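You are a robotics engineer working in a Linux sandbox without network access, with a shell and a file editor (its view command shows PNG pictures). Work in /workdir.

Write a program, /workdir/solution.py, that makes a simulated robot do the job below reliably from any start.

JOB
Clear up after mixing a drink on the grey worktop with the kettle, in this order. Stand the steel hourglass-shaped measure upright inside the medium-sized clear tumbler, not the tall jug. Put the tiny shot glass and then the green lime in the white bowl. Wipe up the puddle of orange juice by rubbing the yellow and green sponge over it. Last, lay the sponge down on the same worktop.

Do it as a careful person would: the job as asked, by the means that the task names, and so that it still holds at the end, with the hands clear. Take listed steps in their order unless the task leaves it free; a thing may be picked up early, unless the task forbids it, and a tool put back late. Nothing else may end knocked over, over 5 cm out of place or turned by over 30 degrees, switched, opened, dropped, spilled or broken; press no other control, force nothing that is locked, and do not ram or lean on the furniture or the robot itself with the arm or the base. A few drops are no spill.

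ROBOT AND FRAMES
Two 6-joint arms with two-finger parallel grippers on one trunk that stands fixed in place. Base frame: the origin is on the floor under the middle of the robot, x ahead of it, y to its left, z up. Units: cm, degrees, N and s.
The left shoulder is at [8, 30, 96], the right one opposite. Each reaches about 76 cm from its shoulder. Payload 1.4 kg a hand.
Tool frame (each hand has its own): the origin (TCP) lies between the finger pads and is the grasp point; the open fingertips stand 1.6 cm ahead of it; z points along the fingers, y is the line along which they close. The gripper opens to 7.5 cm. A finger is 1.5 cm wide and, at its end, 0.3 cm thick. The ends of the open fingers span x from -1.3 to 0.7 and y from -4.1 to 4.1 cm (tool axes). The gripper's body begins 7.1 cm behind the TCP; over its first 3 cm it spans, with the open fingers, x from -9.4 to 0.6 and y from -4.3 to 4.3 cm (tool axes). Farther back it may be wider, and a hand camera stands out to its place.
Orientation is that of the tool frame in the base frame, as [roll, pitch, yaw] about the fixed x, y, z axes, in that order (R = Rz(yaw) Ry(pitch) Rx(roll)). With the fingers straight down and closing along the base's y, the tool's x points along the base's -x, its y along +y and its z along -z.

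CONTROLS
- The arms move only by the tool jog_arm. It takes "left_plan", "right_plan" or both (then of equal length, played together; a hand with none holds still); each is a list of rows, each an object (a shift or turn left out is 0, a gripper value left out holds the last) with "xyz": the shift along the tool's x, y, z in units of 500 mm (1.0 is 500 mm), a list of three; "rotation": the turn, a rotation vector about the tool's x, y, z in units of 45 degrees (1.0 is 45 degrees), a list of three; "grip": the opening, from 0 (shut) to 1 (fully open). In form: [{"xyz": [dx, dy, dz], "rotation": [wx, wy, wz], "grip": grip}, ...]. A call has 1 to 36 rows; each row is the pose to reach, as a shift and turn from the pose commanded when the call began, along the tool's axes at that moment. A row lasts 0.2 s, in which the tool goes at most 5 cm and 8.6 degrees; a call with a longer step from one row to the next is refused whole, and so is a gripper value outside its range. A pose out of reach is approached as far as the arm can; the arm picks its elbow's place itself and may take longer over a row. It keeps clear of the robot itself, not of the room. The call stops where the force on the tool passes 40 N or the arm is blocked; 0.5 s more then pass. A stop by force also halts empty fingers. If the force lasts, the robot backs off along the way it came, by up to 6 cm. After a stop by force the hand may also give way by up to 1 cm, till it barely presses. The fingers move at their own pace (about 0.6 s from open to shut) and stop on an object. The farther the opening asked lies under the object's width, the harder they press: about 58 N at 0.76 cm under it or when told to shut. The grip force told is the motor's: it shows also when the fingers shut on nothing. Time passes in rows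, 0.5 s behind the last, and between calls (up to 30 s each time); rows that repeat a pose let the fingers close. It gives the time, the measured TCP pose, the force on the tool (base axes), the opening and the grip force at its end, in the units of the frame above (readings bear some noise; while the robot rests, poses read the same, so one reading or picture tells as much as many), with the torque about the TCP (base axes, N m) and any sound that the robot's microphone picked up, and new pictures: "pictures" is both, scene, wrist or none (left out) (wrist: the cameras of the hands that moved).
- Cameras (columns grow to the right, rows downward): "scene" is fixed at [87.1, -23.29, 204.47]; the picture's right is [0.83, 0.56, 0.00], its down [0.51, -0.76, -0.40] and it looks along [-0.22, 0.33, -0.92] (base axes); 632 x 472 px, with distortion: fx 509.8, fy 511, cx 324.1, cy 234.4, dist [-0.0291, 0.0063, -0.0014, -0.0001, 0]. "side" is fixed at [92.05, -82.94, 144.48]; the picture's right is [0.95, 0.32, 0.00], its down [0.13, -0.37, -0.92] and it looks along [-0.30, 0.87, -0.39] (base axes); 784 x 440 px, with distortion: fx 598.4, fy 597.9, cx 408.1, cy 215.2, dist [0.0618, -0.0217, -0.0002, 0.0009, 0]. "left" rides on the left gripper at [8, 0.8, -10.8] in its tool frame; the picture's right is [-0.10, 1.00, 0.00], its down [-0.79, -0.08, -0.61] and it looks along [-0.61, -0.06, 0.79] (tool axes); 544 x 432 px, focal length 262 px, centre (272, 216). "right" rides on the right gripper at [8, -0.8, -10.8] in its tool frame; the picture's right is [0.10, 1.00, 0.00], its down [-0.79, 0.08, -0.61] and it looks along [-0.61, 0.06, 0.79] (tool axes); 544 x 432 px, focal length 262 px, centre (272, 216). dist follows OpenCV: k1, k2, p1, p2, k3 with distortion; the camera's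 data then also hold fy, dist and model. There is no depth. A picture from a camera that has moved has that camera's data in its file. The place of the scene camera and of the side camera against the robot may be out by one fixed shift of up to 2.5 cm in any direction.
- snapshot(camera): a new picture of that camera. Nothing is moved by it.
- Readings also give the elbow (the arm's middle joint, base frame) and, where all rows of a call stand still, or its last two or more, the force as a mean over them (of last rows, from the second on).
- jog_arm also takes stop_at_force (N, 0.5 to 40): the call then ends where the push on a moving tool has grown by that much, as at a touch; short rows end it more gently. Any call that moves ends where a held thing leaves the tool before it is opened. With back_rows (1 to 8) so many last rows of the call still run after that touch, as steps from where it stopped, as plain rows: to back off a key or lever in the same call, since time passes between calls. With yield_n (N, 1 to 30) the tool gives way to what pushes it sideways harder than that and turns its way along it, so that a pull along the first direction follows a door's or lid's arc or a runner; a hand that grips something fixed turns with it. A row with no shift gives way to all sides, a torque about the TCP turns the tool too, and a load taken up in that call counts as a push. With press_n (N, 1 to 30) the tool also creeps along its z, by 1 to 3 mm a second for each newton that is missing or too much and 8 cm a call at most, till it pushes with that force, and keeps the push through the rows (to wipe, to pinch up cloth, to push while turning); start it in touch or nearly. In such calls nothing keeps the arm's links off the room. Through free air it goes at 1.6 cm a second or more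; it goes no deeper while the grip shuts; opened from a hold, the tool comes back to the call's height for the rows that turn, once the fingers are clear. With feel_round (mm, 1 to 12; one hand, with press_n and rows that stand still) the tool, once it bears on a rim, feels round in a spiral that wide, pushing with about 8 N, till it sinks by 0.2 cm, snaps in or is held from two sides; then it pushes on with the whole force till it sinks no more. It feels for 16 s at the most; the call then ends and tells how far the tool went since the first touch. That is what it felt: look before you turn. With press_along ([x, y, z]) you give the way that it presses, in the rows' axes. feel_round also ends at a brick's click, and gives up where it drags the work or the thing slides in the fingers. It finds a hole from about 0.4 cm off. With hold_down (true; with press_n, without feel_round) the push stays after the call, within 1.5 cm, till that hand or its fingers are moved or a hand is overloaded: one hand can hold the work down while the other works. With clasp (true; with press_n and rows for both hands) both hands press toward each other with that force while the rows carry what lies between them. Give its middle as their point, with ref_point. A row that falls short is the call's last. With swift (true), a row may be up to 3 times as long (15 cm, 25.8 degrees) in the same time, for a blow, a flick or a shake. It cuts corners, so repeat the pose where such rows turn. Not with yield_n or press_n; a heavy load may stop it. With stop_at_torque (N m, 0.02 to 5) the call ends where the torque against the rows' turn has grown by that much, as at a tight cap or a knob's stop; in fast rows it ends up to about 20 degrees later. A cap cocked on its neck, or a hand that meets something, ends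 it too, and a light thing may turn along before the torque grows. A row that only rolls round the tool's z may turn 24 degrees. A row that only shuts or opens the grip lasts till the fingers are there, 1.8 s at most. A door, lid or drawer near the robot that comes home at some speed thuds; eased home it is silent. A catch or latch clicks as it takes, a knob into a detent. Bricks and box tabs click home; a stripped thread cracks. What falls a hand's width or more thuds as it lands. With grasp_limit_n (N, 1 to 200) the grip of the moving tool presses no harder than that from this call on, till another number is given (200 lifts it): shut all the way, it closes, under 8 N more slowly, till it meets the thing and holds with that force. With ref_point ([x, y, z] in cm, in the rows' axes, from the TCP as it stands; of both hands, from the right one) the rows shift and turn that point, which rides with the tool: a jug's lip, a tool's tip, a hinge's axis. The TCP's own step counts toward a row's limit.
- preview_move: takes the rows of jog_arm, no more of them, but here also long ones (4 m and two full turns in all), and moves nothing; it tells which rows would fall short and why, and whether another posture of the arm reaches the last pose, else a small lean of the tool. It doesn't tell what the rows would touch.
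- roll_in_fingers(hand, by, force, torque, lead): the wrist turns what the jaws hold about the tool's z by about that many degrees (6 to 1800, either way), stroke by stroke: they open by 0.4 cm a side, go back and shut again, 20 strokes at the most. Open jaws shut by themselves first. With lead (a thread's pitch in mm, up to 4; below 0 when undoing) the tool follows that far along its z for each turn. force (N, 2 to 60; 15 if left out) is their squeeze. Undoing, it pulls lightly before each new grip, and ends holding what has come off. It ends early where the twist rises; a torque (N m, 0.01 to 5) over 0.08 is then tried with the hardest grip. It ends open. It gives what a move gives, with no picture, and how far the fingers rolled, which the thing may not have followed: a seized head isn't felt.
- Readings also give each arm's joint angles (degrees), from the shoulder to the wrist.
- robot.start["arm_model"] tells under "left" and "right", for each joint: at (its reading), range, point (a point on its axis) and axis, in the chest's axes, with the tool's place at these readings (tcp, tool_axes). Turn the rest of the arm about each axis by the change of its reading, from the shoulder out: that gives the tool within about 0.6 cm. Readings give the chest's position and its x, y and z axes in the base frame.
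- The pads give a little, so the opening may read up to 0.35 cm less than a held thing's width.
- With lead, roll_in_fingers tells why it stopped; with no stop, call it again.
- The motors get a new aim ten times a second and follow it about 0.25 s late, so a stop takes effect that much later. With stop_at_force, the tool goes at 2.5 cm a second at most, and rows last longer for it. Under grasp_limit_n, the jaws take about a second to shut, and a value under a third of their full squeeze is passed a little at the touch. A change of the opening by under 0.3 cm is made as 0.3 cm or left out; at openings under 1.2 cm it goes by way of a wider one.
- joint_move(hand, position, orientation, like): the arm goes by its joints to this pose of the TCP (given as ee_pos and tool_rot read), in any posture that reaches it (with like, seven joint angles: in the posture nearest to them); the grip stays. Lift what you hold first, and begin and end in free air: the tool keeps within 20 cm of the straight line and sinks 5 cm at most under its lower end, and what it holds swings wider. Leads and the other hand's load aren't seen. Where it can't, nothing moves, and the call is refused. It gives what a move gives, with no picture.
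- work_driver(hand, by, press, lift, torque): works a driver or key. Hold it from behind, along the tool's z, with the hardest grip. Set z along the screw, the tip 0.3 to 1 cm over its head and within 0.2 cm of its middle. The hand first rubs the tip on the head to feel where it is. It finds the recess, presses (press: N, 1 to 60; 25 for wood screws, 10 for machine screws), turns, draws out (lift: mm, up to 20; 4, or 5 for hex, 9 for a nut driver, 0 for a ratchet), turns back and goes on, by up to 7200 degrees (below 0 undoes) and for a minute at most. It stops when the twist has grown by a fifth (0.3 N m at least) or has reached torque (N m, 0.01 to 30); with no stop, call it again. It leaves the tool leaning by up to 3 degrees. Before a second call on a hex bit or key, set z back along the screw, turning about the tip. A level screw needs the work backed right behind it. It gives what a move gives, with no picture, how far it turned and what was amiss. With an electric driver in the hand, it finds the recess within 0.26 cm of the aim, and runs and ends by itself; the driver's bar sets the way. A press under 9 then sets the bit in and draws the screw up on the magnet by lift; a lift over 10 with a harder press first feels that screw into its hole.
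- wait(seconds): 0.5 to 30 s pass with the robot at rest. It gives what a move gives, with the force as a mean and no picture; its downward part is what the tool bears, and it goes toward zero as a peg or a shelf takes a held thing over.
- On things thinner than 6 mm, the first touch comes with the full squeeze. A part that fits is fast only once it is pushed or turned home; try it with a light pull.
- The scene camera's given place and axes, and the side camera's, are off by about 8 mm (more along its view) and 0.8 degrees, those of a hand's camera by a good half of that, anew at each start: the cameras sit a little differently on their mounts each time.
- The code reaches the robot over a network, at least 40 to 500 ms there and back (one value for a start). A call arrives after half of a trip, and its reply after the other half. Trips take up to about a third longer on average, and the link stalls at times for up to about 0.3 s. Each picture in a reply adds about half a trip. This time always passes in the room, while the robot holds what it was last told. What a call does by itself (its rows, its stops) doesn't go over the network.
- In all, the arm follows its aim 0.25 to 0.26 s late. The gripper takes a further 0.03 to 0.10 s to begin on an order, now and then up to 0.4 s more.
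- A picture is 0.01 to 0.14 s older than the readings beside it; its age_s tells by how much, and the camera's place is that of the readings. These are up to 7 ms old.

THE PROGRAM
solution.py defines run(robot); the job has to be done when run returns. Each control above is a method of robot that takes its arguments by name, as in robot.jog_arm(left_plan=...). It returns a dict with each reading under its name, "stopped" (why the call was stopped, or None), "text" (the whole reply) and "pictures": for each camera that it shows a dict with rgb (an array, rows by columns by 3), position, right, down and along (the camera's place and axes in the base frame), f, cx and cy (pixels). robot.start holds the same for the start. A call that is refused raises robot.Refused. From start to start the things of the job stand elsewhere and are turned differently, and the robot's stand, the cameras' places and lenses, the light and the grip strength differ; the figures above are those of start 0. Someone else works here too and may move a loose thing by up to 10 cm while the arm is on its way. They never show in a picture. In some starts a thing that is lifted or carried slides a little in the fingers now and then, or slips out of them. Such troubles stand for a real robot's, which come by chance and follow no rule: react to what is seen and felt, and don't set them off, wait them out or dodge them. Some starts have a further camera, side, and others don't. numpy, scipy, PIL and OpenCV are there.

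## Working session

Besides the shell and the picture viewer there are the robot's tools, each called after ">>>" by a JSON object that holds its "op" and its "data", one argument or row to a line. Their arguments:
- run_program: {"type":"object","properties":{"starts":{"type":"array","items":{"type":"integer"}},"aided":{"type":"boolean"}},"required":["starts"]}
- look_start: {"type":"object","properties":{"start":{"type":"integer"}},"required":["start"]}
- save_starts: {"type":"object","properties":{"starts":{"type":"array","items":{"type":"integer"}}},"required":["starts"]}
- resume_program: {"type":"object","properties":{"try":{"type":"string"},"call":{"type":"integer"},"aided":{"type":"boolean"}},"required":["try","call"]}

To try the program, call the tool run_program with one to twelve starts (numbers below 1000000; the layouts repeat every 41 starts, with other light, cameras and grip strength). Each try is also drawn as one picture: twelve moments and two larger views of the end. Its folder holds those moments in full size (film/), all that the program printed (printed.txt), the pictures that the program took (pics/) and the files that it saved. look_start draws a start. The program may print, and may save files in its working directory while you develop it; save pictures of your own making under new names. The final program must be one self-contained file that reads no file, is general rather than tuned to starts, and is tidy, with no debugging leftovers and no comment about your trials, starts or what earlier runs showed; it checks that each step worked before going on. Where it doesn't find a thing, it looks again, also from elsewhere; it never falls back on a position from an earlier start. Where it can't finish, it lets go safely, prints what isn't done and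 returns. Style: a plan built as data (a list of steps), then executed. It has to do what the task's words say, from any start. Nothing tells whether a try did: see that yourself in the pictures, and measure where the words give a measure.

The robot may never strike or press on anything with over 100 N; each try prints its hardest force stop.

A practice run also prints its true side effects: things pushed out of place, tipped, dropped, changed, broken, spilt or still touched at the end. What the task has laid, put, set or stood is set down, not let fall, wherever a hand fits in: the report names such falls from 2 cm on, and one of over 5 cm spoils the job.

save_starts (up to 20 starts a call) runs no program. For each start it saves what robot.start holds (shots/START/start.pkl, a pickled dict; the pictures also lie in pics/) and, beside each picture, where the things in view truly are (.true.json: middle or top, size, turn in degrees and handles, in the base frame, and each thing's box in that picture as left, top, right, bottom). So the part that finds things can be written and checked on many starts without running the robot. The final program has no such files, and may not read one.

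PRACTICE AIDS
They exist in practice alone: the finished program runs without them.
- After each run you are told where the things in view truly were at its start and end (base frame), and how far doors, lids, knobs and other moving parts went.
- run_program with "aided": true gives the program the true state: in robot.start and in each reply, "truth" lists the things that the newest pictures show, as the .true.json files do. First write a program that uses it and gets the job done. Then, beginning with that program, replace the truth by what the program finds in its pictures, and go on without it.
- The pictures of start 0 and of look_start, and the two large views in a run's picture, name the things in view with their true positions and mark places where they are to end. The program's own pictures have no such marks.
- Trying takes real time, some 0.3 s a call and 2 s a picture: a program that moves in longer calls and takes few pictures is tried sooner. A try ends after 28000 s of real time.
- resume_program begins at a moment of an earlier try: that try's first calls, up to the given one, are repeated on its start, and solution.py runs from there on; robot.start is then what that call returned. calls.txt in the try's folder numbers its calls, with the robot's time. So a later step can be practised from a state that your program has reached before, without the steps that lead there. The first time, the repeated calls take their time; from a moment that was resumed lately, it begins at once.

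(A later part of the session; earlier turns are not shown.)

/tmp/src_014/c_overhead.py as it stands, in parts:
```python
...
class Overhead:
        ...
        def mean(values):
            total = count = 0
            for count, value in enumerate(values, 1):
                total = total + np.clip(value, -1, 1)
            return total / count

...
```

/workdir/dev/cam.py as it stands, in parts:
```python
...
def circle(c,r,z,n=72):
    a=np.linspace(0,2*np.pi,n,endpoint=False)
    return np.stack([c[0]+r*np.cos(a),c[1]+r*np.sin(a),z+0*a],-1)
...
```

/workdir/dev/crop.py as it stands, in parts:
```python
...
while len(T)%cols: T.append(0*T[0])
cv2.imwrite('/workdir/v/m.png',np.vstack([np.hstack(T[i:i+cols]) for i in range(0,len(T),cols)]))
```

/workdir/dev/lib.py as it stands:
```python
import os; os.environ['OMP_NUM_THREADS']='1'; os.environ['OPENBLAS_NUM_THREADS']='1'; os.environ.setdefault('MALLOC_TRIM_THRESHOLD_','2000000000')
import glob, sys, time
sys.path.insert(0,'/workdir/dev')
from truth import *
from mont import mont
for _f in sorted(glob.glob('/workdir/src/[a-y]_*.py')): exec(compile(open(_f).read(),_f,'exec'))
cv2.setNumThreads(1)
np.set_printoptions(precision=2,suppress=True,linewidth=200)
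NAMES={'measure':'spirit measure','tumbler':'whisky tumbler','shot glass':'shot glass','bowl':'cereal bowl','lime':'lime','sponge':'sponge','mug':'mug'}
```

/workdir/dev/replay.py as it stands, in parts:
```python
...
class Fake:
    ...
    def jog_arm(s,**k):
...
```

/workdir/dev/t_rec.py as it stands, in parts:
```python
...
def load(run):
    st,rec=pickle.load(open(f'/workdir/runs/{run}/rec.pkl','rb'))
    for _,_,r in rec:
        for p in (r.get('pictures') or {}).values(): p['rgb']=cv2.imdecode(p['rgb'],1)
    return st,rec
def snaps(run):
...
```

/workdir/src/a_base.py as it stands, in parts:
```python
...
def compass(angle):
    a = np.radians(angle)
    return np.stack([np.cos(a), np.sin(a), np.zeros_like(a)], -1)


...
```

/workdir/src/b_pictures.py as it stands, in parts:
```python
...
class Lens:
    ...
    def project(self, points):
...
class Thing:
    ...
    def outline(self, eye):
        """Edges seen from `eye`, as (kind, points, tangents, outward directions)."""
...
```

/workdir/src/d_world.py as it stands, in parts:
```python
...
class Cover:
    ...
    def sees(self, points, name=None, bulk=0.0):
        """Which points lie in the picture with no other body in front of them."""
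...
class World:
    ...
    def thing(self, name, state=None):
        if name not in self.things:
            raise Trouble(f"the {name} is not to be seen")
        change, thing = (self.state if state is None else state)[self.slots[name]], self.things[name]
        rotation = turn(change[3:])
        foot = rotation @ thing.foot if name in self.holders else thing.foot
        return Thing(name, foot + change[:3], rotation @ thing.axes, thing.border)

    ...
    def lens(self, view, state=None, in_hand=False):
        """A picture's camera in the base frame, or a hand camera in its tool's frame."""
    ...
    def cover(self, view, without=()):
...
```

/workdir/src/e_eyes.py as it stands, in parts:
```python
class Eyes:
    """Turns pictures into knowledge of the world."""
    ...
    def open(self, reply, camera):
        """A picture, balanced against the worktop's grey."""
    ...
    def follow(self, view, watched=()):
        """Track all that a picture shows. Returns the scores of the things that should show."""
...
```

>>> {"op": "run_program", "data": {
  "starts": [17,20,32]
}}

```text
start 17: the program ran to its end; ended at 7 s after 3 calls; force stops 0; side effects: sponge was laid on the spill, not wiped over it; picture: runs/016_start17/film.png
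truly, at the start (base frame, cm): spirit measure middle [53.5, -0.3, 95.4], turned 2.0 degrees; tumbler top [62.8, 4.6, 92.5], turned 137.0 degrees; shot glass middle [54.5, -7.2, 94.0], turned -5.0 degrees; cereal bowl middle [59.0, -20.0, 94.4], turned 0.0 degrees; lime middle [45.1, -0.5, 93.4]; sponge middle [42.3, -31.1, 92.6]; left wet bar worktop top [65.8, 3.1, 91.0], turned -90.0 degrees; mug middle [48.0, 28.0, 95.7], turned -160.0 degrees; kettle switch middle [61.3, 20.3, 94.8], turned to 0.0 degrees (shut 0.0, open 14.0); top wet bar drawer middle [59.5, 8.8, 78.7], slid to 0.0 (shut 0.0, open 47.5); whisky tumbler middle [62.8, 4.6, 95.4], turned 137.0 degrees; second wet bar drawer middle [59.5, 8.8, 64.1], slid to 0.0 (shut 0.0, open 47.5); kettle base middle [71.0, 25.8, 92.1], turned -90.0 degrees; kettle middle [71.0, 22.7, 102.4], turned -90.0 degrees
truly, at the end (base frame, cm): spirit measure middle [53.5, -0.3, 95.4], turned 2.0 degrees; tumbler top [62.8, 4.6, 92.5], turned 137.0 degrees; shot glass middle [54.5, -7.2, 94.0], turned -5.0 degrees; cereal bowl middle [59.0, -20.0, 94.4], turned 0.0 degrees; lime middle [45.1, -0.5, 93.4]; sponge middle [42.3, -31.1, 92.6]; left wet bar worktop top [65.8, 3.1, 91.0], turned -90.0 degrees; mug middle [48.0, 28.0, 95.7], turned -160.0 degrees; kettle switch middle [61.3, 20.3, 94.8], turned to 0.0 degrees (shut 0.0, open 14.0); whisky tumbler middle [62.8, 4.6, 95.4], turned 137.0 degrees; top wet bar drawer middle [59.5, 8.8, 78.7], slid to 0.0 (shut 0.0, open 47.5); kettle middle [71.0, 22.7, 102.4], turned -90.0 degrees
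truly, parts that move: kettle switch turns from 0 (shut) to 14 (open) degrees: 0 at the start, 0 to 0 on the way, 0 at the end; top wet bar drawer slides from 0 (shut) to 475 (open) mm: 0 at the start, 0 to 0 on the way, 0 at the end; second wet bar drawer slides from 0 (shut) to 475 (open) mm: 0 at the start, 0 to 0 on the way, 0 at the end
 []

start 20: the program ran to its end; ended at 7 s after 3 calls; force stops 0; side effects: sponge was laid on the spill, not wiped over it; picture: runs/016_start20/film.png
truly, at the start (base frame, cm): spirit measure middle [41.6, 21.9, 95.4], turned 102.0 degrees; tumbler top [57.4, 15.0, 92.5], turned -6.0 degrees; shot glass middle [58.3, 3.7, 94.0], turned -72.0 degrees; cereal bowl middle [57.7, -13.7, 94.4], turned 89.0 degrees; lime middle [47.3, 6.9, 93.4]; sponge middle [40.1, -26.9, 92.6]; left wet bar worktop top [65.8, 8.1, 91.0], turned -90.0 degrees; mug middle [48.0, 33.0, 95.7], turned -160.0 degrees; whisky tumbler middle [57.4, 15.0, 95.4], turned -6.0 degrees; kettle switch middle [61.3, 25.3, 94.8], turned to 0.0 degrees (shut 0.0, open 14.0); top wet bar drawer middle [59.5, 13.8, 78.7], slid to 0.0 (shut 0.0, open 47.5); second wet bar drawer middle [59.5, 13.8, 64.1], slid to 0.0 (shut 0.0, open 47.5); kettle base middle [71.0, 30.8, 92.1], turned -90.0 degrees; kettle middle [71.0, 27.7, 102.4], turned -90.0 degrees
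truly, at the end (base frame, cm): spirit measure middle [41.6, 21.9, 95.4], turned 102.0 degrees; tumbler top [57.4, 15.0, 92.5], turned -6.0 degrees; shot glass middle [58.3, 3.7, 94.0], turned -72.0 degrees; cereal bowl middle [57.7, -13.7, 94.4], turned 89.0 degrees; lime middle [47.3, 6.9, 93.4]; sponge middle [40.1, -26.9, 92.6]; left wet bar worktop top [65.8, 8.1, 91.0], turned -90.0 degrees; mug middle [48.0, 33.0, 95.7], turned -160.0 degrees; whisky tumbler middle [57.4, 15.0, 95.4], turned -6.0 degrees; kettle switch middle [61.3, 25.3, 94.8], turned to 0.0 degrees (shut 0.0, open 14.0); top wet bar drawer middle [59.5, 13.8, 78.7], slid to 0.0 (shut 0.0, open 47.5); kettle middle [71.0, 27.7, 102.4], turned -90.0 degrees
truly, parts that move: kettle switch turns from 0 (shut) to 14 (open) degrees: 0 at the start, 0 to 0 on the way, 0 at the end; top wet bar drawer slides from 0 (shut) to 475 (open) mm: 0 at the start, 0 to 0 on the way, 0 at the end; second wet bar drawer slides from 0 (shut) to 475 (open) mm: 0 at the start, 0 to 0 on the way, 0 at the end
 []

start 32: the program ran to its end; ended at 13 s after 3 calls; force stops 0; side effects: sponge was laid on the spill, not wiped over it; picture: runs/016_start32/film.png
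truly, at the start (base frame, cm): spirit measure middle [54.5, 14.9, 95.4], turned -23.0 degrees; tumbler top [70.3, 9.4, 92.5], turned 138.0 degrees; shot glass middle [56.2, 3.9, 94.0], turned 118.0 degrees; cereal bowl middle [59.0, -15.0, 94.4], turned 0.0 degrees; lime middle [40.3, 4.3, 93.4]; sponge middle [42.4, -23.0, 92.6]; left wet bar worktop top [65.8, 8.1, 91.0], turned -90.0 degrees; mug middle [48.0, 33.0, 95.7], turned -160.0 degrees; kettle switch middle [61.3, 25.3, 94.8], turned to 0.0 degrees (shut 0.0, open 14.0); top wet bar drawer middle [59.5, 13.8, 78.7], slid to 0.0 (shut 0.0, open 47.5); second wet bar drawer middle [59.5, 13.8, 64.1], slid to 0.0 (shut 0.0, open 47.5); kettle base middle [71.0, 30.8, 92.1], turned -90.0 degrees; kettle middle [71.0, 27.7, 102.4], turned -90.0 degrees; whisky tumbler middle [70.3, 9.4, 95.4], turned 138.0 degrees
truly, at the end (base frame, cm): spirit measure middle [54.5, 14.9, 95.4], turned -23.0 degrees; tumbler top [70.3, 9.4, 92.5], turned 138.0 degrees; shot glass middle [56.2, 3.9, 94.0], turned 118.0 degrees; cereal bowl middle [59.0, -15.0, 94.4], turned 0.0 degrees; lime middle [40.3, 4.3, 93.4]; sponge middle [41.9, -22.5, 92.6]; left wet bar worktop top [65.8, 8.1, 91.0], turned -90.0 degrees; mug middle [48.0, 33.0, 95.7], turned -160.0 degrees; kettle switch middle [61.3, 25.3, 94.8], turned to 0.0 degrees (shut 0.0, open 14.0); top wet bar drawer middle [59.5, 13.8, 78.7], slid to 0.0 (shut 0.0, open 47.5); kettle middle [71.0, 27.7, 102.4], turned -90.0 degrees
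truly, parts that move: kettle switch turns from 0 (shut) to 14 (open) degrees: 0 at the start, 0 to 0 on the way, 0 at the end; top wet bar drawer slides from 0 (shut) to 475 (open) mm: 0 at the start, 0 to 0 on the way, 0 at the end; second wet bar drawer slides from 0 (shut) to 475 (open) mm: 0 at the start, 0 to 0 on the way, 0 at the end
 []
```

```bash
cd /workdir && cat > solution.py <<'E'
def run(robot):
    def rows(a, b, n): return [{"xyz": [(x + (y - x) * k / n) / 50 for x, y in zip(a, b)]} for k in range(1, n + 1)]
    plan = rows([0, 0, 0], [3.5, 0, 0], 5) + rows([3.5, 0, 0], [3.5, 0, -15], 10)
    r = robot.jog_arm(left_plan=plan, right_plan=plan)
    print(r["text"][-300:] if r["stopped"] else "", [l for l in r["text"].split("\n") if "heard" in l])
    r = robot.wait(seconds=1)
E
```

```text
(no output)
```

>>> {"op": "run_program", "data": {
  "starts": [17,32,35]
}}

```text
start 17: the program ran to its end; ended at 5 s after 2 calls; force stops 0; side effects: sponge was laid on the spill, not wiped over it; picture: runs/017_start17/film.png
truly, at the start (base frame, cm): spirit measure middle [53.5, -0.3, 95.4], turned 2.0 degrees; tumbler top [62.8, 4.6, 92.5], turned 137.0 degrees; shot glass middle [54.5, -7.2, 94.0], turned -5.0 degrees; cereal bowl middle [59.0, -20.0, 94.4], turned 0.0 degrees; lime middle [45.1, -0.5, 93.4]; sponge middle [42.3, -31.1, 92.6]; left wet bar worktop top [65.8, 3.1, 91.0], turned -90.0 degrees; mug middle [48.0, 28.0, 95.7], turned -160.0 degrees; kettle switch middle [61.3, 20.3, 94.8], turned to 0.0 degrees (shut 0.0, open 14.0); top wet bar drawer middle [59.5, 8.8, 78.7], slid to 0.0 (shut 0.0, open 47.5); whisky tumbler middle [62.8, 4.6, 95.4], turned 137.0 degrees; second wet bar drawer middle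 [59.5, 8.8, 64.1], slid to 0.0 (shut 0.0, open 47.5); kettle base middle [71.0, 25.8, 92.1], turned -90.0 degrees; kettle middle [71.0, 22.7, 102.4], turned -90.0 degrees
truly, at the end (base frame, cm): spirit measure middle [53.5, -0.3, 95.4], turned 2.0 degrees; tumbler top [62.8, 4.6, 92.5], turned 137.0 degrees; shot glass middle [54.5, -7.2, 94.0], turned -5.0 degrees; cereal bowl middle [59.0, -20.0, 94.4], turned 0.0 degrees; lime middle [45.1, -0.5, 93.4]; sponge middle [42.3, -31.1, 92.6]; left wet bar worktop top [65.8, 3.1, 91.0], turned -90.0 degrees; mug middle [48.0, 28.0, 95.7], turned -160.0 degrees; kettle switch middle [61.3, 20.3, 94.8], turned to 0.0 degrees (shut 0.0, open 14.0); whisky tumbler middle [62.8, 4.6, 95.4], turned 137.0 degrees; top wet bar drawer middle [59.5, 8.8, 78.7], slid to 0.0 (shut 0.0, open 47.5)
truly, parts that move: kettle switch turns from 0 (shut) to 14 (open) degrees: 0 at the start, 0 to 0 on the way, 0 at the end; top wet bar drawer slides from 0 (shut) to 475 (open) mm: 0 at the start, 0 to 0 on the way, 0 at the end; second wet bar drawer slides from 0 (shut) to 475 (open) mm: 0 at the start, 0 to 0 on the way, 0 at the end
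 []

start 32: the program ran to its end; ended at 6 s after 2 calls; force stops 0; side effects: sponge was laid on the spill, not wiped over it; picture: runs/017_start32/film.png
truly, at the start (base frame, cm): spirit measure middle [54.5, 14.9, 95.4], turned -23.0 degrees; tumbler top [70.3, 9.4, 92.5], turned 138.0 degrees; shot glass middle [56.2, 3.9, 94.0], turned 118.0 degrees; cereal bowl middle [59.0, -15.0, 94.4], turned 0.0 degrees; lime middle [40.3, 4.3, 93.4]; sponge middle [42.4, -23.0, 92.6]; left wet bar worktop top [65.8, 8.1, 91.0], turned -90.0 degrees; mug middle [48.0, 33.0, 95.7], turned -160.0 degrees; kettle switch middle [61.3, 25.3, 94.8], turned to 0.0 degrees (shut 0.0, open 14.0); top wet bar drawer middle [59.5, 13.8, 78.7], slid to 0.0 (shut 0.0, open 47.5); second wet bar drawer middle [59.5, 13.8, 64.1], slid to 0.0 (shut 0.0, open 47.5); kettle base middle [71.0, 30.8, 92.1], turned -90.0 degrees; kettle middle [71.0, 27.7, 102.4], turned -90.0 degrees; whisky tumbler middle [70.3, 9.4, 95.4], turned 138.0 degrees
truly, at the end (base frame, cm): spirit measure middle [54.5, 14.9, 95.4], turned -23.0 degrees; tumbler top [70.3, 9.4, 92.5], turned 138.0 degrees; shot glass middle [56.2, 3.9, 94.0], turned 118.0 degrees; cereal bowl middle [59.0, -15.0, 94.4], turned 0.0 degrees; lime middle [40.3, 4.3, 93.4]; sponge middle [42.4, -23.0, 92.6]; left wet bar worktop top [65.8, 8.1, 91.0], turned -90.0 degrees; mug middle [48.0, 33.0, 95.7], turned -160.0 degrees; kettle switch middle [61.3, 25.3, 94.8], turned to 0.0 degrees (shut 0.0, open 14.0); top wet bar drawer middle [59.5, 13.8, 78.7], slid to 0.0 (shut 0.0, open 47.5)
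truly, parts that move: kettle switch turns from 0 (shut) to 14 (open) degrees: 0 at the start, 0 to 0 on the way, 0 at the end; top wet bar drawer slides from 0 (shut) to 475 (open) mm: 0 at the start, 0 to 0 on the way, 0 at the end; second wet bar drawer slides from 0 (shut) to 475 (open) mm: 0 at the start, 0 to 0 on the way, 0 at the end
 []

start 35: the program ran to its end; ended at 6 s after 2 calls; force stops 0; side effects: sponge was laid on the spill, not wiped over it; picture: runs/017_start35/film.png
truly, at the start (base frame, cm): spirit measure middle [45.4, 23.1, 95.4], turned -99.0 degrees; tumbler top [70.5, 8.0, 92.5], turned -68.0 degrees; shot glass middle [54.2, 7.9, 94.0], turned -100.0 degrees; cereal bowl middle [59.0, -15.0, 94.4], turned 0.0 degrees; lime middle [38.3, 12.6, 93.4]; sponge middle [44.1, -21.7, 92.6]; left wet bar worktop top [65.8, 8.1, 91.0], turned -90.0 degrees; mug middle [48.0, 33.0, 95.7], turned -160.0 degrees; kettle switch middle [61.3, 25.3, 94.8], turned to 0.0 degrees (shut 0.0, open 14.0); top wet bar drawer middle [59.5, 13.8, 78.7], slid to 0.0 (shut 0.0, open 47.5); second wet bar drawer middle [59.5, 13.8, 64.1], slid to 0.0 (shut 0.0, open 47.5); kettle base middle [71.0, 30.8, 92.1], turned -90.0 degrees; kettle middle [71.0, 27.7, 102.4], turned -90.0 degrees; whisky tumbler middle [70.5, 8.0, 95.4], turned -68.0 degrees
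truly, at the end (base frame, cm): spirit measure middle [45.4, 23.1, 95.4], turned -99.0 degrees; tumbler top [70.5, 8.0, 92.5], turned -68.0 degrees; shot glass middle [54.2, 7.9, 94.0], turned -100.0 degrees; cereal bowl middle [59.0, -15.0, 94.4], turned 0.0 degrees; lime middle [38.3, 12.6, 93.4]; sponge middle [44.1, -21.7, 92.6]; left wet bar worktop top [65.8, 8.1, 91.0], turned -90.0 degrees; mug middle [48.0, 33.0, 95.7], turned -160.0 degrees; kettle switch middle [61.3, 25.3, 94.8], turned to 0.0 degrees (shut 0.0, open 14.0); top wet bar drawer middle [59.5, 13.8, 78.7], slid to 0.0 (shut 0.0, open 47.5)
truly, parts that move: kettle switch turns from 0 (shut) to 14 (open) degrees: 0 at the start, 0 to 0 on the way, 0 at the end; top wet bar drawer slides from 0 (shut) to 475 (open) mm: 0 at the start, 0 to 0 on the way, 0 at the end; second wet bar drawer slides from 0 (shut) to 475 (open) mm: 0 at the start, 0 to 0 on the way, 0 at the end
 []
```

```bash
cd /workdir && for f in runs/01[45]_*/log.txt; do grep -n "FIND" $f | grep -v "'puddle', 'lime', 'sponge', 'bowl', 'kettle'" | grep -- "-> [a-z]" | sed "s#^#$(dirname $f | cut -d/ -f2) #" | cut -c1-140; done; cat dev/t_rec.py; for s in 46 48 57 11 14; do echo "--- $s"; grep -B3 -A4 TROUBLE runs/015_start$s/log.txt | grep -v "^ *[0-9]* t" | cut -c1-130 | head -24; done
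```

```text
015_start11 58:  #19 scene FIND ['shot glass'] -> sho[45.4 13.0 91.0]  sho>[45.4 13.0 91.0]
015_start14 57:  #19 scene FIND ['shot glass'] -> sho[49.7 14.2 91.0]  sho>[49.7 14.2 91.0]
015_start30 72:  #26 scene FIND ['shot glass', 'bowl'] -> sho[56.7 12.2 91.0]  sho>[56.7 12.2 91.0]
from lib import *
import pickle
def load(run):
    st,rec=pickle.load(open(f'/workdir/runs/{run}/rec.pkl','rb'))
    for _,_,r in rec:
        for p in (r.get('pictures') or {}).values(): p['rgb']=cv2.imdecode(p['rgb'],1)
    return st,rec
def snaps(run):
    st,rec=pickle.load(open(f'/workdir/runs/{run}/rec.pkl','rb')); R={(r['time'],c):r for _,_,r in rec for c in (r.get('pictures') or {})}
    for s in pickle.load(open(f'/workdir/runs/{run}/snap.pkl','rb')):
        def world(s=s):
            W=World(st); W.state,W.spread,W.slots,W.holders=s['state'].copy(),s['spread'].copy(),dict(s['slots']),dict(s['holders'])
            W.things={n:Thing(**d) for n,d in s['things'].items()}; return W
        def view(W,s=s):
            r=dict(R[s['time'],s['camera']]); r['pictures']={c:dict(p,rgb=cv2.imdecode(p['rgb'],1)) for c,p in r['pictures'].items()}
            v=View(r,s['camera']); cells=W.thing('worktop').world(grid(np.arange(1,50,1.5),np.arange(-70,-5,1.5),[0]))
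            v.balance(W.lens(v).project(cells[W.cover(v).sees(cells)])); return v
        s['world'],s['view']=world,view
        yield s
--- 46
  #14 left mea71  J[-0.0 -1.6 1.3 0.3 -0.1 -0.2] held [8.0 0.0 3.5][-53.7 -0.1 -19.9]
  #15 scene pud73 spo74 bow66 wor82 sho75 tum88 
!! TROUBLE the measure cannot be brought to the tumbler
== recover 
== make_way  
--
  #28 scene lim76 spo74 bow62 wor82 mea90 tum87 sho66  sho>[67.0 4.2 91.0]
  #29 right lim67 bow78 mea16 tum31 sho21  J[1.3 -0.6 4.3 -0.0 -0.2 -0.1]
!! TROUBLE the shot glass has been moved
== recover 
== survey
--
  #31 scene lim76 spo74 bow64 wor82 mea89 tum87 sho65  sho>[65.5 11.1 91.0]
  #32 right lim65 bow77 mea21 tum26 sho-8  J[1.3 -0.7 4.3 -0.1 -0.2 -0.1]
!! TROUBLE the shot glass has been moved
== recover 
== survey
--- 48
  #18 left bow86 wor79 mea50 tum85 sho13  J[2.4 -2.9 1.3 -0.0 -0.2 -0.1]
  #19 scene pud72 lim74 spo75 bow78 wor80 tum86 sho61  sho>[57.0 17.3 91.0]
!! TROUBLE the shot glass has been moved
== recover 
== survey
--- 57
  #41 right pud69 bow89 mea1 tum51 sho70 spo47  J[-1.8 -0.8 -0.4 0.3 -0.5 -0.1]
  #42 scene pud75 lim68 bow74 wor80 mea90 tum85 sho74 
!! TROUBLE the sponge is not where it was
== recover 
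== survey
--- 11
  #16 scene pud74 lim75 spo75 bow85 wor85 mea87 tum91 
  #17 right wor32 mea22 tum63 sho12  J[1.3 1.8 -1.2 -0.4 0.1 -0.2]
!! TROUBLE the shot glass is not where it was
== recover 
== survey
--- 14
  #16 scene pud74 lim76 spo75 bow81 wor86 mea87 tum81 sho47  sho>[57.7 14.6 91.0]
  #17 left pud66 bow86 wor62 mea52 tum61 sho-4  J[-1.3 0.5 0.1 -0.4 0.1 -0.1]
!! TROUBLE the shot glass is not where it was
== recover 
== survey
--
  #20 scene lim76 spo74 bow81 wor86 mea89 tum91 sho66  sho>[52.1 15.9 91.0]
  #21 right wor55 mea38 tum16 sho4  J[0.4 -1.2 -2.0 -0.5 -0.1 -0.2]
!! TROUBLE the shot glass has been moved
== recover 
== survey
--
  #23 scene pud74 lim76 spo75 bow81 wor86 mea89 tum91 sho64  sho>[51.4 16.5 91.0]
  #24 right wor57 mea27 tum21 sho10  J[0.5 -1.2 -2.2 -0.5 -0.1 -0.2]
!! TROUBLE the shot glass has been moved
== recover 
== survey
--
  #26 scene lim76 spo74 bow81 wor86 mea89 tum91 sho68  sho>[51.7 16.4 91.0]
  #27 right wor54 mea30 tum18 sho3  J[0.9 -1.2 -2.2 -0.3 0.1 -0.2]
!! TROUBLE the shot glass has been moved
== recover 
== survey
--
```

```bash
cd /workdir/dev && cat > t_pres.py <<'E'
from t_rec import *
import collections
g=np.random.default_rng(0); R=collections.defaultdict(list)
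runs=sorted(p.split('/')[-1] for p in glob.glob('/workdir/runs/01[45]_*'))[int(sys.argv[1])::2]
for run in runs:
    for s in snaps(run):
        if len(s['watched'])!=1: continue
        n=s['watched'][0]
        if n not in s['things'] or n in s['holders']: continue
        W=s['world'](); v=s['view'](W); cam='scene' if s['camera']=='scene' else 'wrist'
        sc=Eyes(W).follow(v,[n] if cam=='wrist' else []).get(n)
        R[n,cam,'here'].append((sc,run,s['n']))
        for k in range(2):
            W=s['world'](); d=g.uniform(3,7); W.things[n].foot=W.things[n].foot+d*compass(g.uniform(0,360))
            f0=W.thing(n).foot; sc=Eyes(W).follow(v,[n] if cam=='wrist' else []).get(n)
            R[n,cam,'gone'].append((sc,run,s['n'],round(d,1),round(float(np.linalg.norm(W.thing(n).foot-f0)),1)))
pickle.dump(dict(R),open(f'/tmp/pres{sys.argv[1]}.pkl','wb'))
E
export MALLOC_TRIM_THRESHOLD_=2000000000 MALLOC_MMAP_THRESHOLD_=2000000000
time (python3 t_pres.py 0 & python3 t_pres.py 1; wait); python3 - <<'E'
import pickle,collections,numpy as np
R=collections.defaultdict(list)
for k in (0,1):
    for a,b in pickle.load(open(f'/tmp/pres{k}.pkl','rb')).items(): R[a]+=b
for k in sorted(R):
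    v=[x for x in R[k] if x[0] is not None]; v.sort(key=lambda x:x[0],reverse=k[2]=='gone')
    print(k,len(R[k]),'none',len(R[k])-len(v),'med',round(np.median([x[0] for x in v]),2) if v else None,' '.join(f"{x[0]*100:.0f}"+(f"({x[3]},{x[4]})" if k[2]=='gone' else f"({x[1][1:3]}s{x[1][9:]}#{x[2]})") for x in v[:(26 if k[:3]==('shot glass','wrist','here') else 7)]))
E
```

```text
('bowl', 'scene', 'gone') 34 none 0 med -0.04 14(5.8,0.0) 9(4.4,0.0) 8(6.1,0.0) 7(6.3,0.0) 4(5.4,0.0) 3(6.4,0.0) 3(3.7,0.0)
('bowl', 'scene', 'here') 17 none 0 med 0.81 -25(15s30#50) 62(15s46#38) 63(15s30#53) 70(15s46#52) 76(15s57#21) 77(15s11#24) 79(15s48#34)
('bowl', 'wrist', 'gone') 152 none 8 med 0.15 90(4.9,4.1) 89(3.4,3.1) 88(4.2,3.7) 85(3.8,3.9) 84(4.7,4.4) 84(4.0,3.6) 83(4.3,3.9)
('bowl', 'wrist', 'here') 76 none 4 med 0.72 -18(14s1#34) 5(15s30#52) 20(14s1#29) 34(14s8#23) 37(14s4#32) 43(14s34#23) 43(15s48#36)
('lime', 'scene', 'gone') 24 none 11 med -0.01 70(3.3,1.6) 1(6.9,0.0) 1(6.2,0.0) 0(6.2,0.0) -0(6.9,0.0) -0(4.7,0.0) -1(5.9,0.0)
('lime', 'scene', 'here') 12 none 9 med 0.72 71(15s48#30) 72(15s46#48) 74(15s11#28)
('lime', 'wrist', 'gone') 98 none 0 med 0.0 68(4.2,4.3) 67(3.3,2.8) 67(3.5,3.3) 66(3.9,3.9) 66(3.7,3.6) 65(4.1,3.8) 65(3.6,3.8)
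('lime', 'wrist', 'here') 49 none 0 med 0.61 15(14s4#24) 44(15s30#42) 47(14s9#63) 50(14s9#56) 51(14s3#25) 52(14s9#49) 53(14s9#79)
('measure', 'scene', 'gone') 26 none 7 med 0.01 21(4.0,0.0) 18(5.8,0.0) 18(4.6,0.0) 16(5.0,0.0) 16(4.8,0.0) 13(3.7,0.0) 13(5.7,0.0)
('measure', 'scene', 'here') 13 none 2 med 0.81 64(15s17#8) 73(15s46#19) 75(15s13#8) 76(15s46#8) 78(15s48#8) 81(15s50#8) 87(15s30#9)
('measure', 'wrist', 'gone') 84 none 0 med -0.06 68(3.5,3.3) 65(3.5,3.5) 63(3.7,3.6) 61(3.6,3.3) 60(3.1,3.1) 59(3.5,3.3) 57(3.3,2.0)
('measure', 'wrist', 'here') 42 none 0 med 0.62 -6(14s9#9) 42(14s1#9) 43(15s14#10) 47(14s9#18) 49(14s1#8) 52(14s3#9) 52(14s0#8)
('shot glass', 'scene', 'gone') 58 none 22 med 0.06 58(6.2,0.1) 52(6.3,0.1) 49(3.8,0.0) 44(5.9,0.0) 37(3.1,0.0) 33(6.4,0.0) 32(4.3,0.0)
('shot glass', 'scene', 'here') 29 none 7 med 0.18 6(15s17#35) 9(15s17#50) 10(15s14#20) 10(15s17#47) 10(15s14#29) 11(15s17#44) 11(15s17#38)
('shot glass', 'wrist', 'gone') 94 none 1 med -0.04 53(3.1,3.2) 51(5.9,1.9) 49(3.6,3.3) 44(3.5,3.2) 43(4.0,2.4) 43(3.5,2.5) 43(3.8,3.7)
('shot glass', 'wrist', 'here') 47 none 0 med 0.52 -4(15s14#17) 11(14s7#39) 12(15s11#17) 13(15s48#18) 14(14s7#31) 19(15s48#23) 23(14s7#16) 28(14s7#45) 29(14s7#17) 33(14s7#48) 36(14s9#27) 38(15s30#28) 41(14s7#42) 42(15s30#33) 45(14s7#23) 46(14s3#17) 47(14s7#30) 48(15s57#19) 48(15s11#22) 49(14s1#17) 51(15s46#36) 51(14s16#27) 51(14s7#41) 52(14s4#16) 53(14s7#44) 54(14s9#28)
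('sponge', 'scene', 'gone') 20 none 4 med 0.01 21(5.3,0.0) 13(3.0,0.0) 8(4.1,0.0) 7(4.3,0.0) 4(5.9,0.0) 2(4.5,0.0) 2(5.9,0.0)
('sponge', 'scene', 'here') 10 none 4 med 0.74 72(15s47#34) 73(15s46#57) 73(15s48#38) 74(15s30#56) 75(15s57#39) 75(15s57#44)
('sponge', 'wrist', 'gone') 60 none 0 med 0.03 63(3.7,3.8) 60(3.6,3.6) 59(3.3,3.3) 59(3.5,3.6) 58(3.8,3.9) 58(3.0,2.2) 53(3.0,2.9)
('sponge', 'wrist', 'here') 30 none 0 med 0.57 46(14s9#91) 47(15s57#41) 49(15s57#46) 49(14s16#44) 51(14s34#39) 52(14s3#34) 53(14s10#33)
('tumbler', 'scene', 'gone') 74 none 24 med -0.07 23(6.3,0.0) 22(5.3,0.0) 22(6.4,0.0) 14(4.5,0.0) 13(6.7,0.0) 12(5.0,0.0) 10(3.3,0.0)
('tumbler', 'scene', 'here') 37 none 20 med 0.87 75(15s23#12) 83(15s17#33) 83(15s17#30) 83(15s57#12) 85(15s57#15) 85(15s46#23) 86(15s46#26)
('tumbler', 'wrist', 'gone') 136 none 72 med 0.14 69(3.6,3.5) 65(3.5,3.6) 61(3.2,3.3) 59(3.2,2.4) 57(4.9,4.6) 53(4.3,4.1) 52(5.0,2.1)
('tumbler', 'wrist', 'here') 68 none 33 med 0.89 68(14s16#24) 70(14s0#15) 73(14s3#13) 76(14s9#24) 76(14s7#13) 76(15s17#13) 76(14s34#15)
real	4m8.396s
user	7m8.081s
sys	0m4.665s
```

```bash
cd /workdir/dev && cat > t_cov.py <<'E'
from t_rec import *
ims=[]
for arg in sys.argv[1:]:
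    run,n=arg.split(':')
    for s in snaps(run):
        if s['n']!=int(n): continue
        W=s['world'](); v=s['view'](W); name=s['watched'][0] if s['watched'] else 'shot glass'; c=W.cover(v); lens=W.lens(v)
        im=np.uint8(255*(v.reply['pictures'][v.camera]['rgb'][...,::-1]/255.)**0.7); t=W.thing(name)
        P=np.vstack([e[1] for e in t.outline(lens.place)]); px=lens.project(P); m=px.mean(0); h=60 if v.camera=='scene' else 130; k=190/h
        M=np.array([[k,0,190-k*m[0]],[0,k,190-k*m[1]]]); im=cv2.warpAffine(im,M,(380,380),flags=cv2.INTER_CUBIC)
        own=cv2.warpAffine(np.uint8(c.owner>=len(c.names)-2),M,(380,380),flags=cv2.INTER_NEAREST)
        cv2.drawContours(im,cv2.findContours(own,cv2.RETR_LIST,cv2.CHAIN_APPROX_NONE)[0],-1,(255,200,0),1)
        for p,ok in zip(px@M[:,:2].T+M[:,2],c.sees(P,name)): cv2.circle(im,tuple(np.int32(p*8)),9,(0,255,0) if ok else (0,0,255),-1,cv2.LINE_AA,3)
        cv2.putText(im,arg,(4,16),0,0.5,(0,255,255),1); ims.append(im)
while len(ims)%4: ims.append(ims[0]*0)
cv2.imwrite('/workdir/v/m.png',np.vstack([np.hstack(ims[i:i+4]) for i in range(0,len(ims),4)]))
E
python3 t_cov.py 015_start17:35 015_start14:20 015_start30:19 015_start46:28 015_start48:17 015_start48:18 015_start48:23 015_start30:28 014_start9:9 014_start4:24 014_start7:39 015_start17:14
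```

```text
(no output)
```

View /workdir/v/m.png

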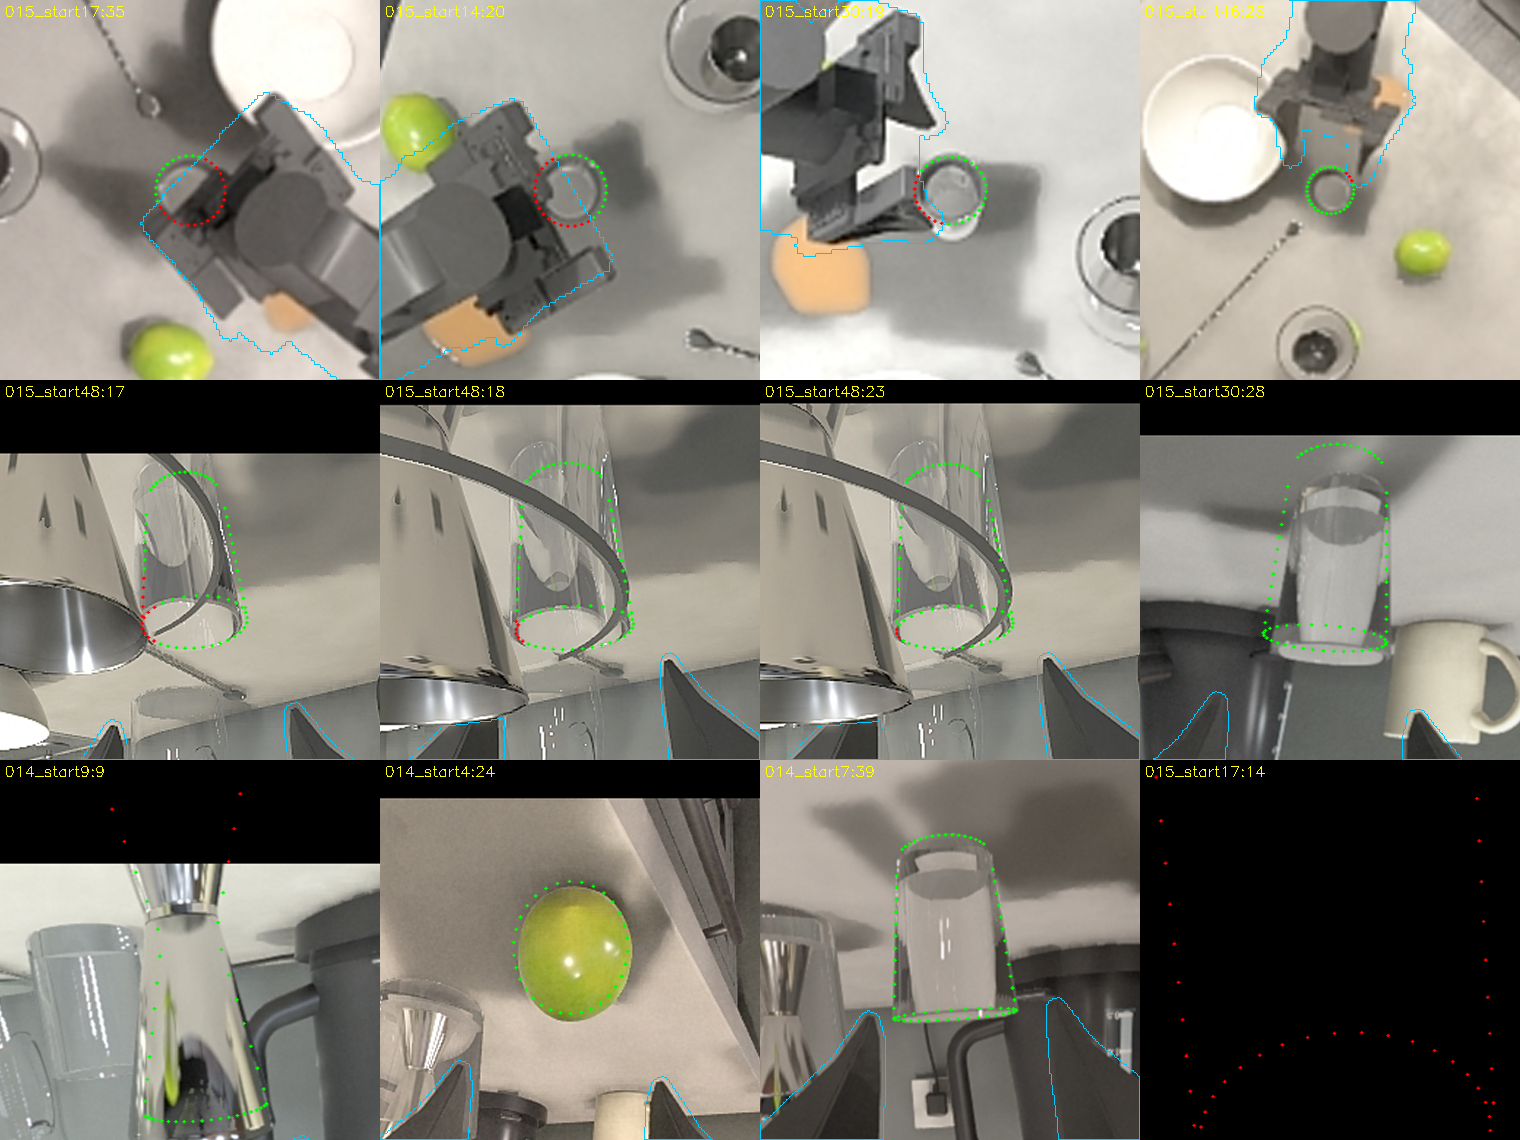

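```bash
cd /workdir/dev && cat /tmp/sub.py; python3 - <<'E'
from t_rec import *
for run in sorted(p.split('/')[-1] for p in glob.glob('/workdir/runs/015_*')):
    out=[]
    for s in pickle.load(open(f'/workdir/runs/{run}/snap.pkl','rb')):
        if s['camera']=='scene' and len(s['watched'])==1:
            out+=[f"#{s['n']}({s['watched'][0][:3]}){n[:3]}{v*100:.0f}" for n,v in s['scores'].items() if n!=s['watched'][0] and v<0.45]
    print(run,' '.join(out))
E
cd ..; for s in 46 57 11 22 47 13 48; do echo "--- $s"; awk '/== take lime/{f=1} f' runs/015_start$s/log.txt | awk '/== take sponge/{exit} 1' | grep -E "held|grip|lim>|to " | tail -11 | cut -c1-150 | grep -vE "to \[2[0-9]\." | tail -7; done
```

```text
def sub(f,a,b):
    f='/workdir/src/'+f; s=open(f).read(); assert s.count(a)==1,(f,a,s.count(a)); open(f,'w').write(s.replace(a,b))
015_start11 
015_start13 
015_start14 
015_start17 
015_start22 
015_start23 
015_start30 #46(lim)bow-28 #50(bow)sho38 #56(spo)lim36 #56(spo)bow3
015_start46 
015_start47 #25(lim)sho42 #29(bow)sho26 #34(spo)sho-26
015_start48 
015_start50 
015_start57 
--- 46
141 t300 r to [68.2 -9.5 97.1] L65 err [2.9 0.9 7.9] mm [0.5 -1.5 0.5] F [4.5 1.2 1.3] gap 4.15 
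142 t301 r to [68.2 -9.5 97.1] L65 err [2.7 1.4 7.9] mm [0.5 -1.5 0.5] F [7.2 2.7 1.7] gap 4.15 
143 t302 r to [68.2 -9.5 97.1] L64 err [1.5 1.3 7.4] mm [0.4 -1.1 0.3] F [-2.5 -0.6 -0.5] gap 4.15 
144 t304 r to [68.2 -9.5 95.9] L65 err [5.4 1.3 16.9] mm [0.6 -2.6 0.2] F [2.9 1.5 4.7] gap 4.15 
145 grip  {'grip': 0.74} gaps 5.58 5.55 0.0 0.1 
146 t307 r to [66.6 -11.2 102.8] L63 err [-3.3 0.1 -13.9] mm [-0.7 2.7 -0.7] F [7.5 1.2 1.6] gap 5.55 
  #55 scene pud73 wor82 lim68 spo74 bow48 mea90 tum87 sho78  sho>[68.1 -3.3 92.1] lim>[69.2 -8.0 93.1]
--- 57
100 t229 r to [67.7 -10.7 97.4] L64 err [0.5 1.4 6.9] mm [0.4 -1.2 0.1] F [-8.8 -1.7 -1.9] gap 4.19 
101 t230 r to [67.7 -10.7 97.4] L63 err [1.0 1.7 4.7] mm [0.2 -0.6 0.3] F [-4.6 -0.2 -0.8] gap 4.19 
102 t231 r to [67.7 -10.7 97.4] L63 err [1.8 1.6 4.2] mm [0.1 -1.0 0.3] F [-0.1 -0.5 0.7] gap 4.15 
103 t232 r to [67.7 -10.7 96.2] L64 err [5.0 1.8 15.0] mm [0.4 -2.6 0.3] F [6.6 0.9 4.6] gap 4.15 
104 grip  {'grip': 0.74} gaps 5.58 5.55 0.0 0.0 
105 t236 r to [66.6 -12.7 102.9] L64 err [-0.4 -2.1 -11.8] mm [-0.1 1.5 -0.6] F [3.3 1.0 -0.6] gap 5.55 
  #38 scene pud75 wor80 lim68 spo76 bow73 mea90 tum85 sho75  bow>[68.0 -6.7 91.0] lim>[68.4 -8.9 93.5]
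--- 11
 86 t189 l to [54.7 -5.2 97.4] L54 err [0.0 -1.7 3.7] mm [-0.4 -0.4 -0.0] F [-3.7 3.0 -0.4] gap 4.19 
 87 t190 l to [54.7 -5.2 97.4] L54 err [0.5 -0.8 3.8] mm [-0.4 -0.4 0.1] F [-3.2 1.0 -1.3] gap 4.19 
 88 t191 l to [54.7 -5.2 97.4] L53 err [0.4 -0.8 3.5] mm [-0.3 -0.2 0.1] F [-4.3 4.3 -0.1] gap 4.19 
 89 t193 l to [54.7 -5.2 96.3] L56 err [6.5 -5.1 11.1] mm [-1.8 -2.4 -0.1] F [3.1 -2.2 3.8] gap 4.13 
 90 grip  {'grip': 0.74} gaps 5.54 5.41 0.1 0.2 
 91 t196 l to [53.5 -4.2 103.1] L56 err [1.6 -0.1 -6.0] mm [0.0 -0.0 -0.0] F [4.7 -3.4 0.6] gap 5.54 
  #35 scene pud73 wor84 lim69 spo75 bow84 mea87 tum91 sho81  bow>[58.3 -4.7 91.0] sho>[60.6 -4.6 92.1] lim>[56.0 -5.9 93.9]
--- 22
 77 t170 r to [57.6 -8.5 96.8] L51 err [1.3 1.7 6.3] mm [0.3 -0.8 -0.1] F [2.6 0.7 1.1] gap 4.21 
 78 t171 r to [57.6 -8.5 96.8] L52 err [2.3 1.4 4.3] mm [0.3 -1.1 0.1] F [-1.8 -1.7 -0.2] gap 4.21 
 79 t172 r to [57.6 -8.5 96.8] L52 err [2.3 1.3 4.2] mm [0.3 -1.1 0.1] F [1.7 0.4 1.7] gap 4.21 
 80 t174 r to [57.6 -8.5 95.7] L53 err [4.7 3.1 12.6] mm [0.9 -2.1 0.4] F [2.4 1.6 3.9] gap 4.16 
 81 grip  {'grip': 0.74} gaps 5.38 5.56 0.0 0.1 
 82 t178 r to [56.3 -9.7 102.6] L52 err [-1.5 -2.3 -5.9] mm [-0.1 1.0 0.2] F [0.9 1.1 -2.8] gap 5.56 
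  #31 scene pud74 wor77 lim68 spo76 bow82 mea83 tum86 sho67  wor>[36.5 56.0 91.0] bow>[59.5 -5.3 91.0] sho>[59.7 -3.7 92.1] lim>[58.4 -7.9 93.5]
--- 47
 80 t166 r to [54.4 -17.3 102.8] L29 err [-0.8 -0.3 4.4] mm [0.1 -0.6 -0.2] F [5.1 1.6 3.1] gap 4.24 
 81 t168 r to [54.4 -17.3 98.1] L27 err [0.9 -0.6 -4.7] mm [-0.6 0.9 0.1] F [6.1 2.2 1.8] gap 4.24 
 82 t169 r to [54.4 -17.3 96.9] L29 err [1.6 -0.3 1.2] mm [-0.0 -0.5 0.2] F [3.1 0.6 -0.5] gap 4.24 
 83 t170 r to [54.4 -17.3 95.7] L30 err [4.1 0.4 5.0] mm [0.1 -1.2 0.2] F [4.8 1.5 1.4] gap 4.24 
 84 grip  {'grip': 0.74} gaps 5.04 5.54 0.0 0.0 
 85 t175 r to [53.3 -17.6 102.8] L30 err [-0.6 -0.0 4.2] mm [0.2 -0.7 -0.0] F [0.7 0.0 -2.4] gap 5.54 
  #32 scene pud74 wor77 lim57 spo75 bow64 mea82 tum89 sho-26  lim>[55.4 -16.8 93.1]
--- 13
 81 t177 r to [54.6 -21.3 97.2] L35 err [5.1 0.4 3.1] mm [0.4 -1.6 -0.1] F [8.9 2.3 2.0] gap 4.15 
 82 t178 r to [54.6 -21.3 97.2] L35 err [4.6 0.4 2.6] mm [0.3 -1.5 -0.2] F [0.1 -0.9 -1.0] gap 4.15 
 83 t179 r to [54.6 -21.3 97.2] L34 err [2.2 0.1 3.1] mm [0.0 -1.0 -0.2] F [2.2 0.2 -0.9] gap 4.15 
 84 t181 r to [54.6 -21.3 96.0] L35 err [2.9 -0.0 6.6] mm [0.1 -1.2 0.0] F [2.5 0.0 0.6] gap 4.15 
 85 grip  {'grip': 0.74} gaps 5.03 5.55 0.1 0.1 
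 86 t185 r to [52.7 -21.4 102.9] L31 err [-6.4 -0.8 -3.7] mm [-0.4 2.0 0.7] F [1.4 -1.0 -1.4] gap 5.55 
  #32 scene pud74 wor83 lim54 spo75 bow80 mea88 tum90 sho70  lim>[55.9 -21.0 93.1]
--- 48
 87 t193 l to [62.5 -5.7 102.8] L70 err [1.3 0.5 2.2] mm [-0.3 -0.5 0.2] F [-13.8 8.9 -4.7] gap 4.15 
 88 t194 l to [62.8 -5.9 98.0] L62 err [1.1 -1.5 3.9] mm [-0.7 -0.7 -0.1] F [-7.4 4.7 -1.8] gap 4.15 
 89 t196 l to [62.8 -5.9 96.8] L60 err [0.8 -1.6 1.8] mm [-0.4 -0.3 -0.2] F [-3.2 2.5 0.1] gap 4.15 
 90 t197 l to [62.8 -5.9 95.5] L58 err [-0.9 0.1 -3.3] mm [0.4 0.8 -0.1] F [6.9 -4.8 1.6] gap 4.15 
 91 grip  {'grip': 0.74} gaps 5.55 7.5 0.0 0.0 
 92 t201 l to [60.7 -4.4 100.5] L57 err [-0.4 0.5 -9.1] mm [0.7 0.9 -0.0] F [-1.6 0.6 -1.9] gap 5.55 
  #37 scene pud68 wor80 lim66 spo75 bow75 mea73 tum86 sho64  lim>[62.6 -5.9 93.1]
```

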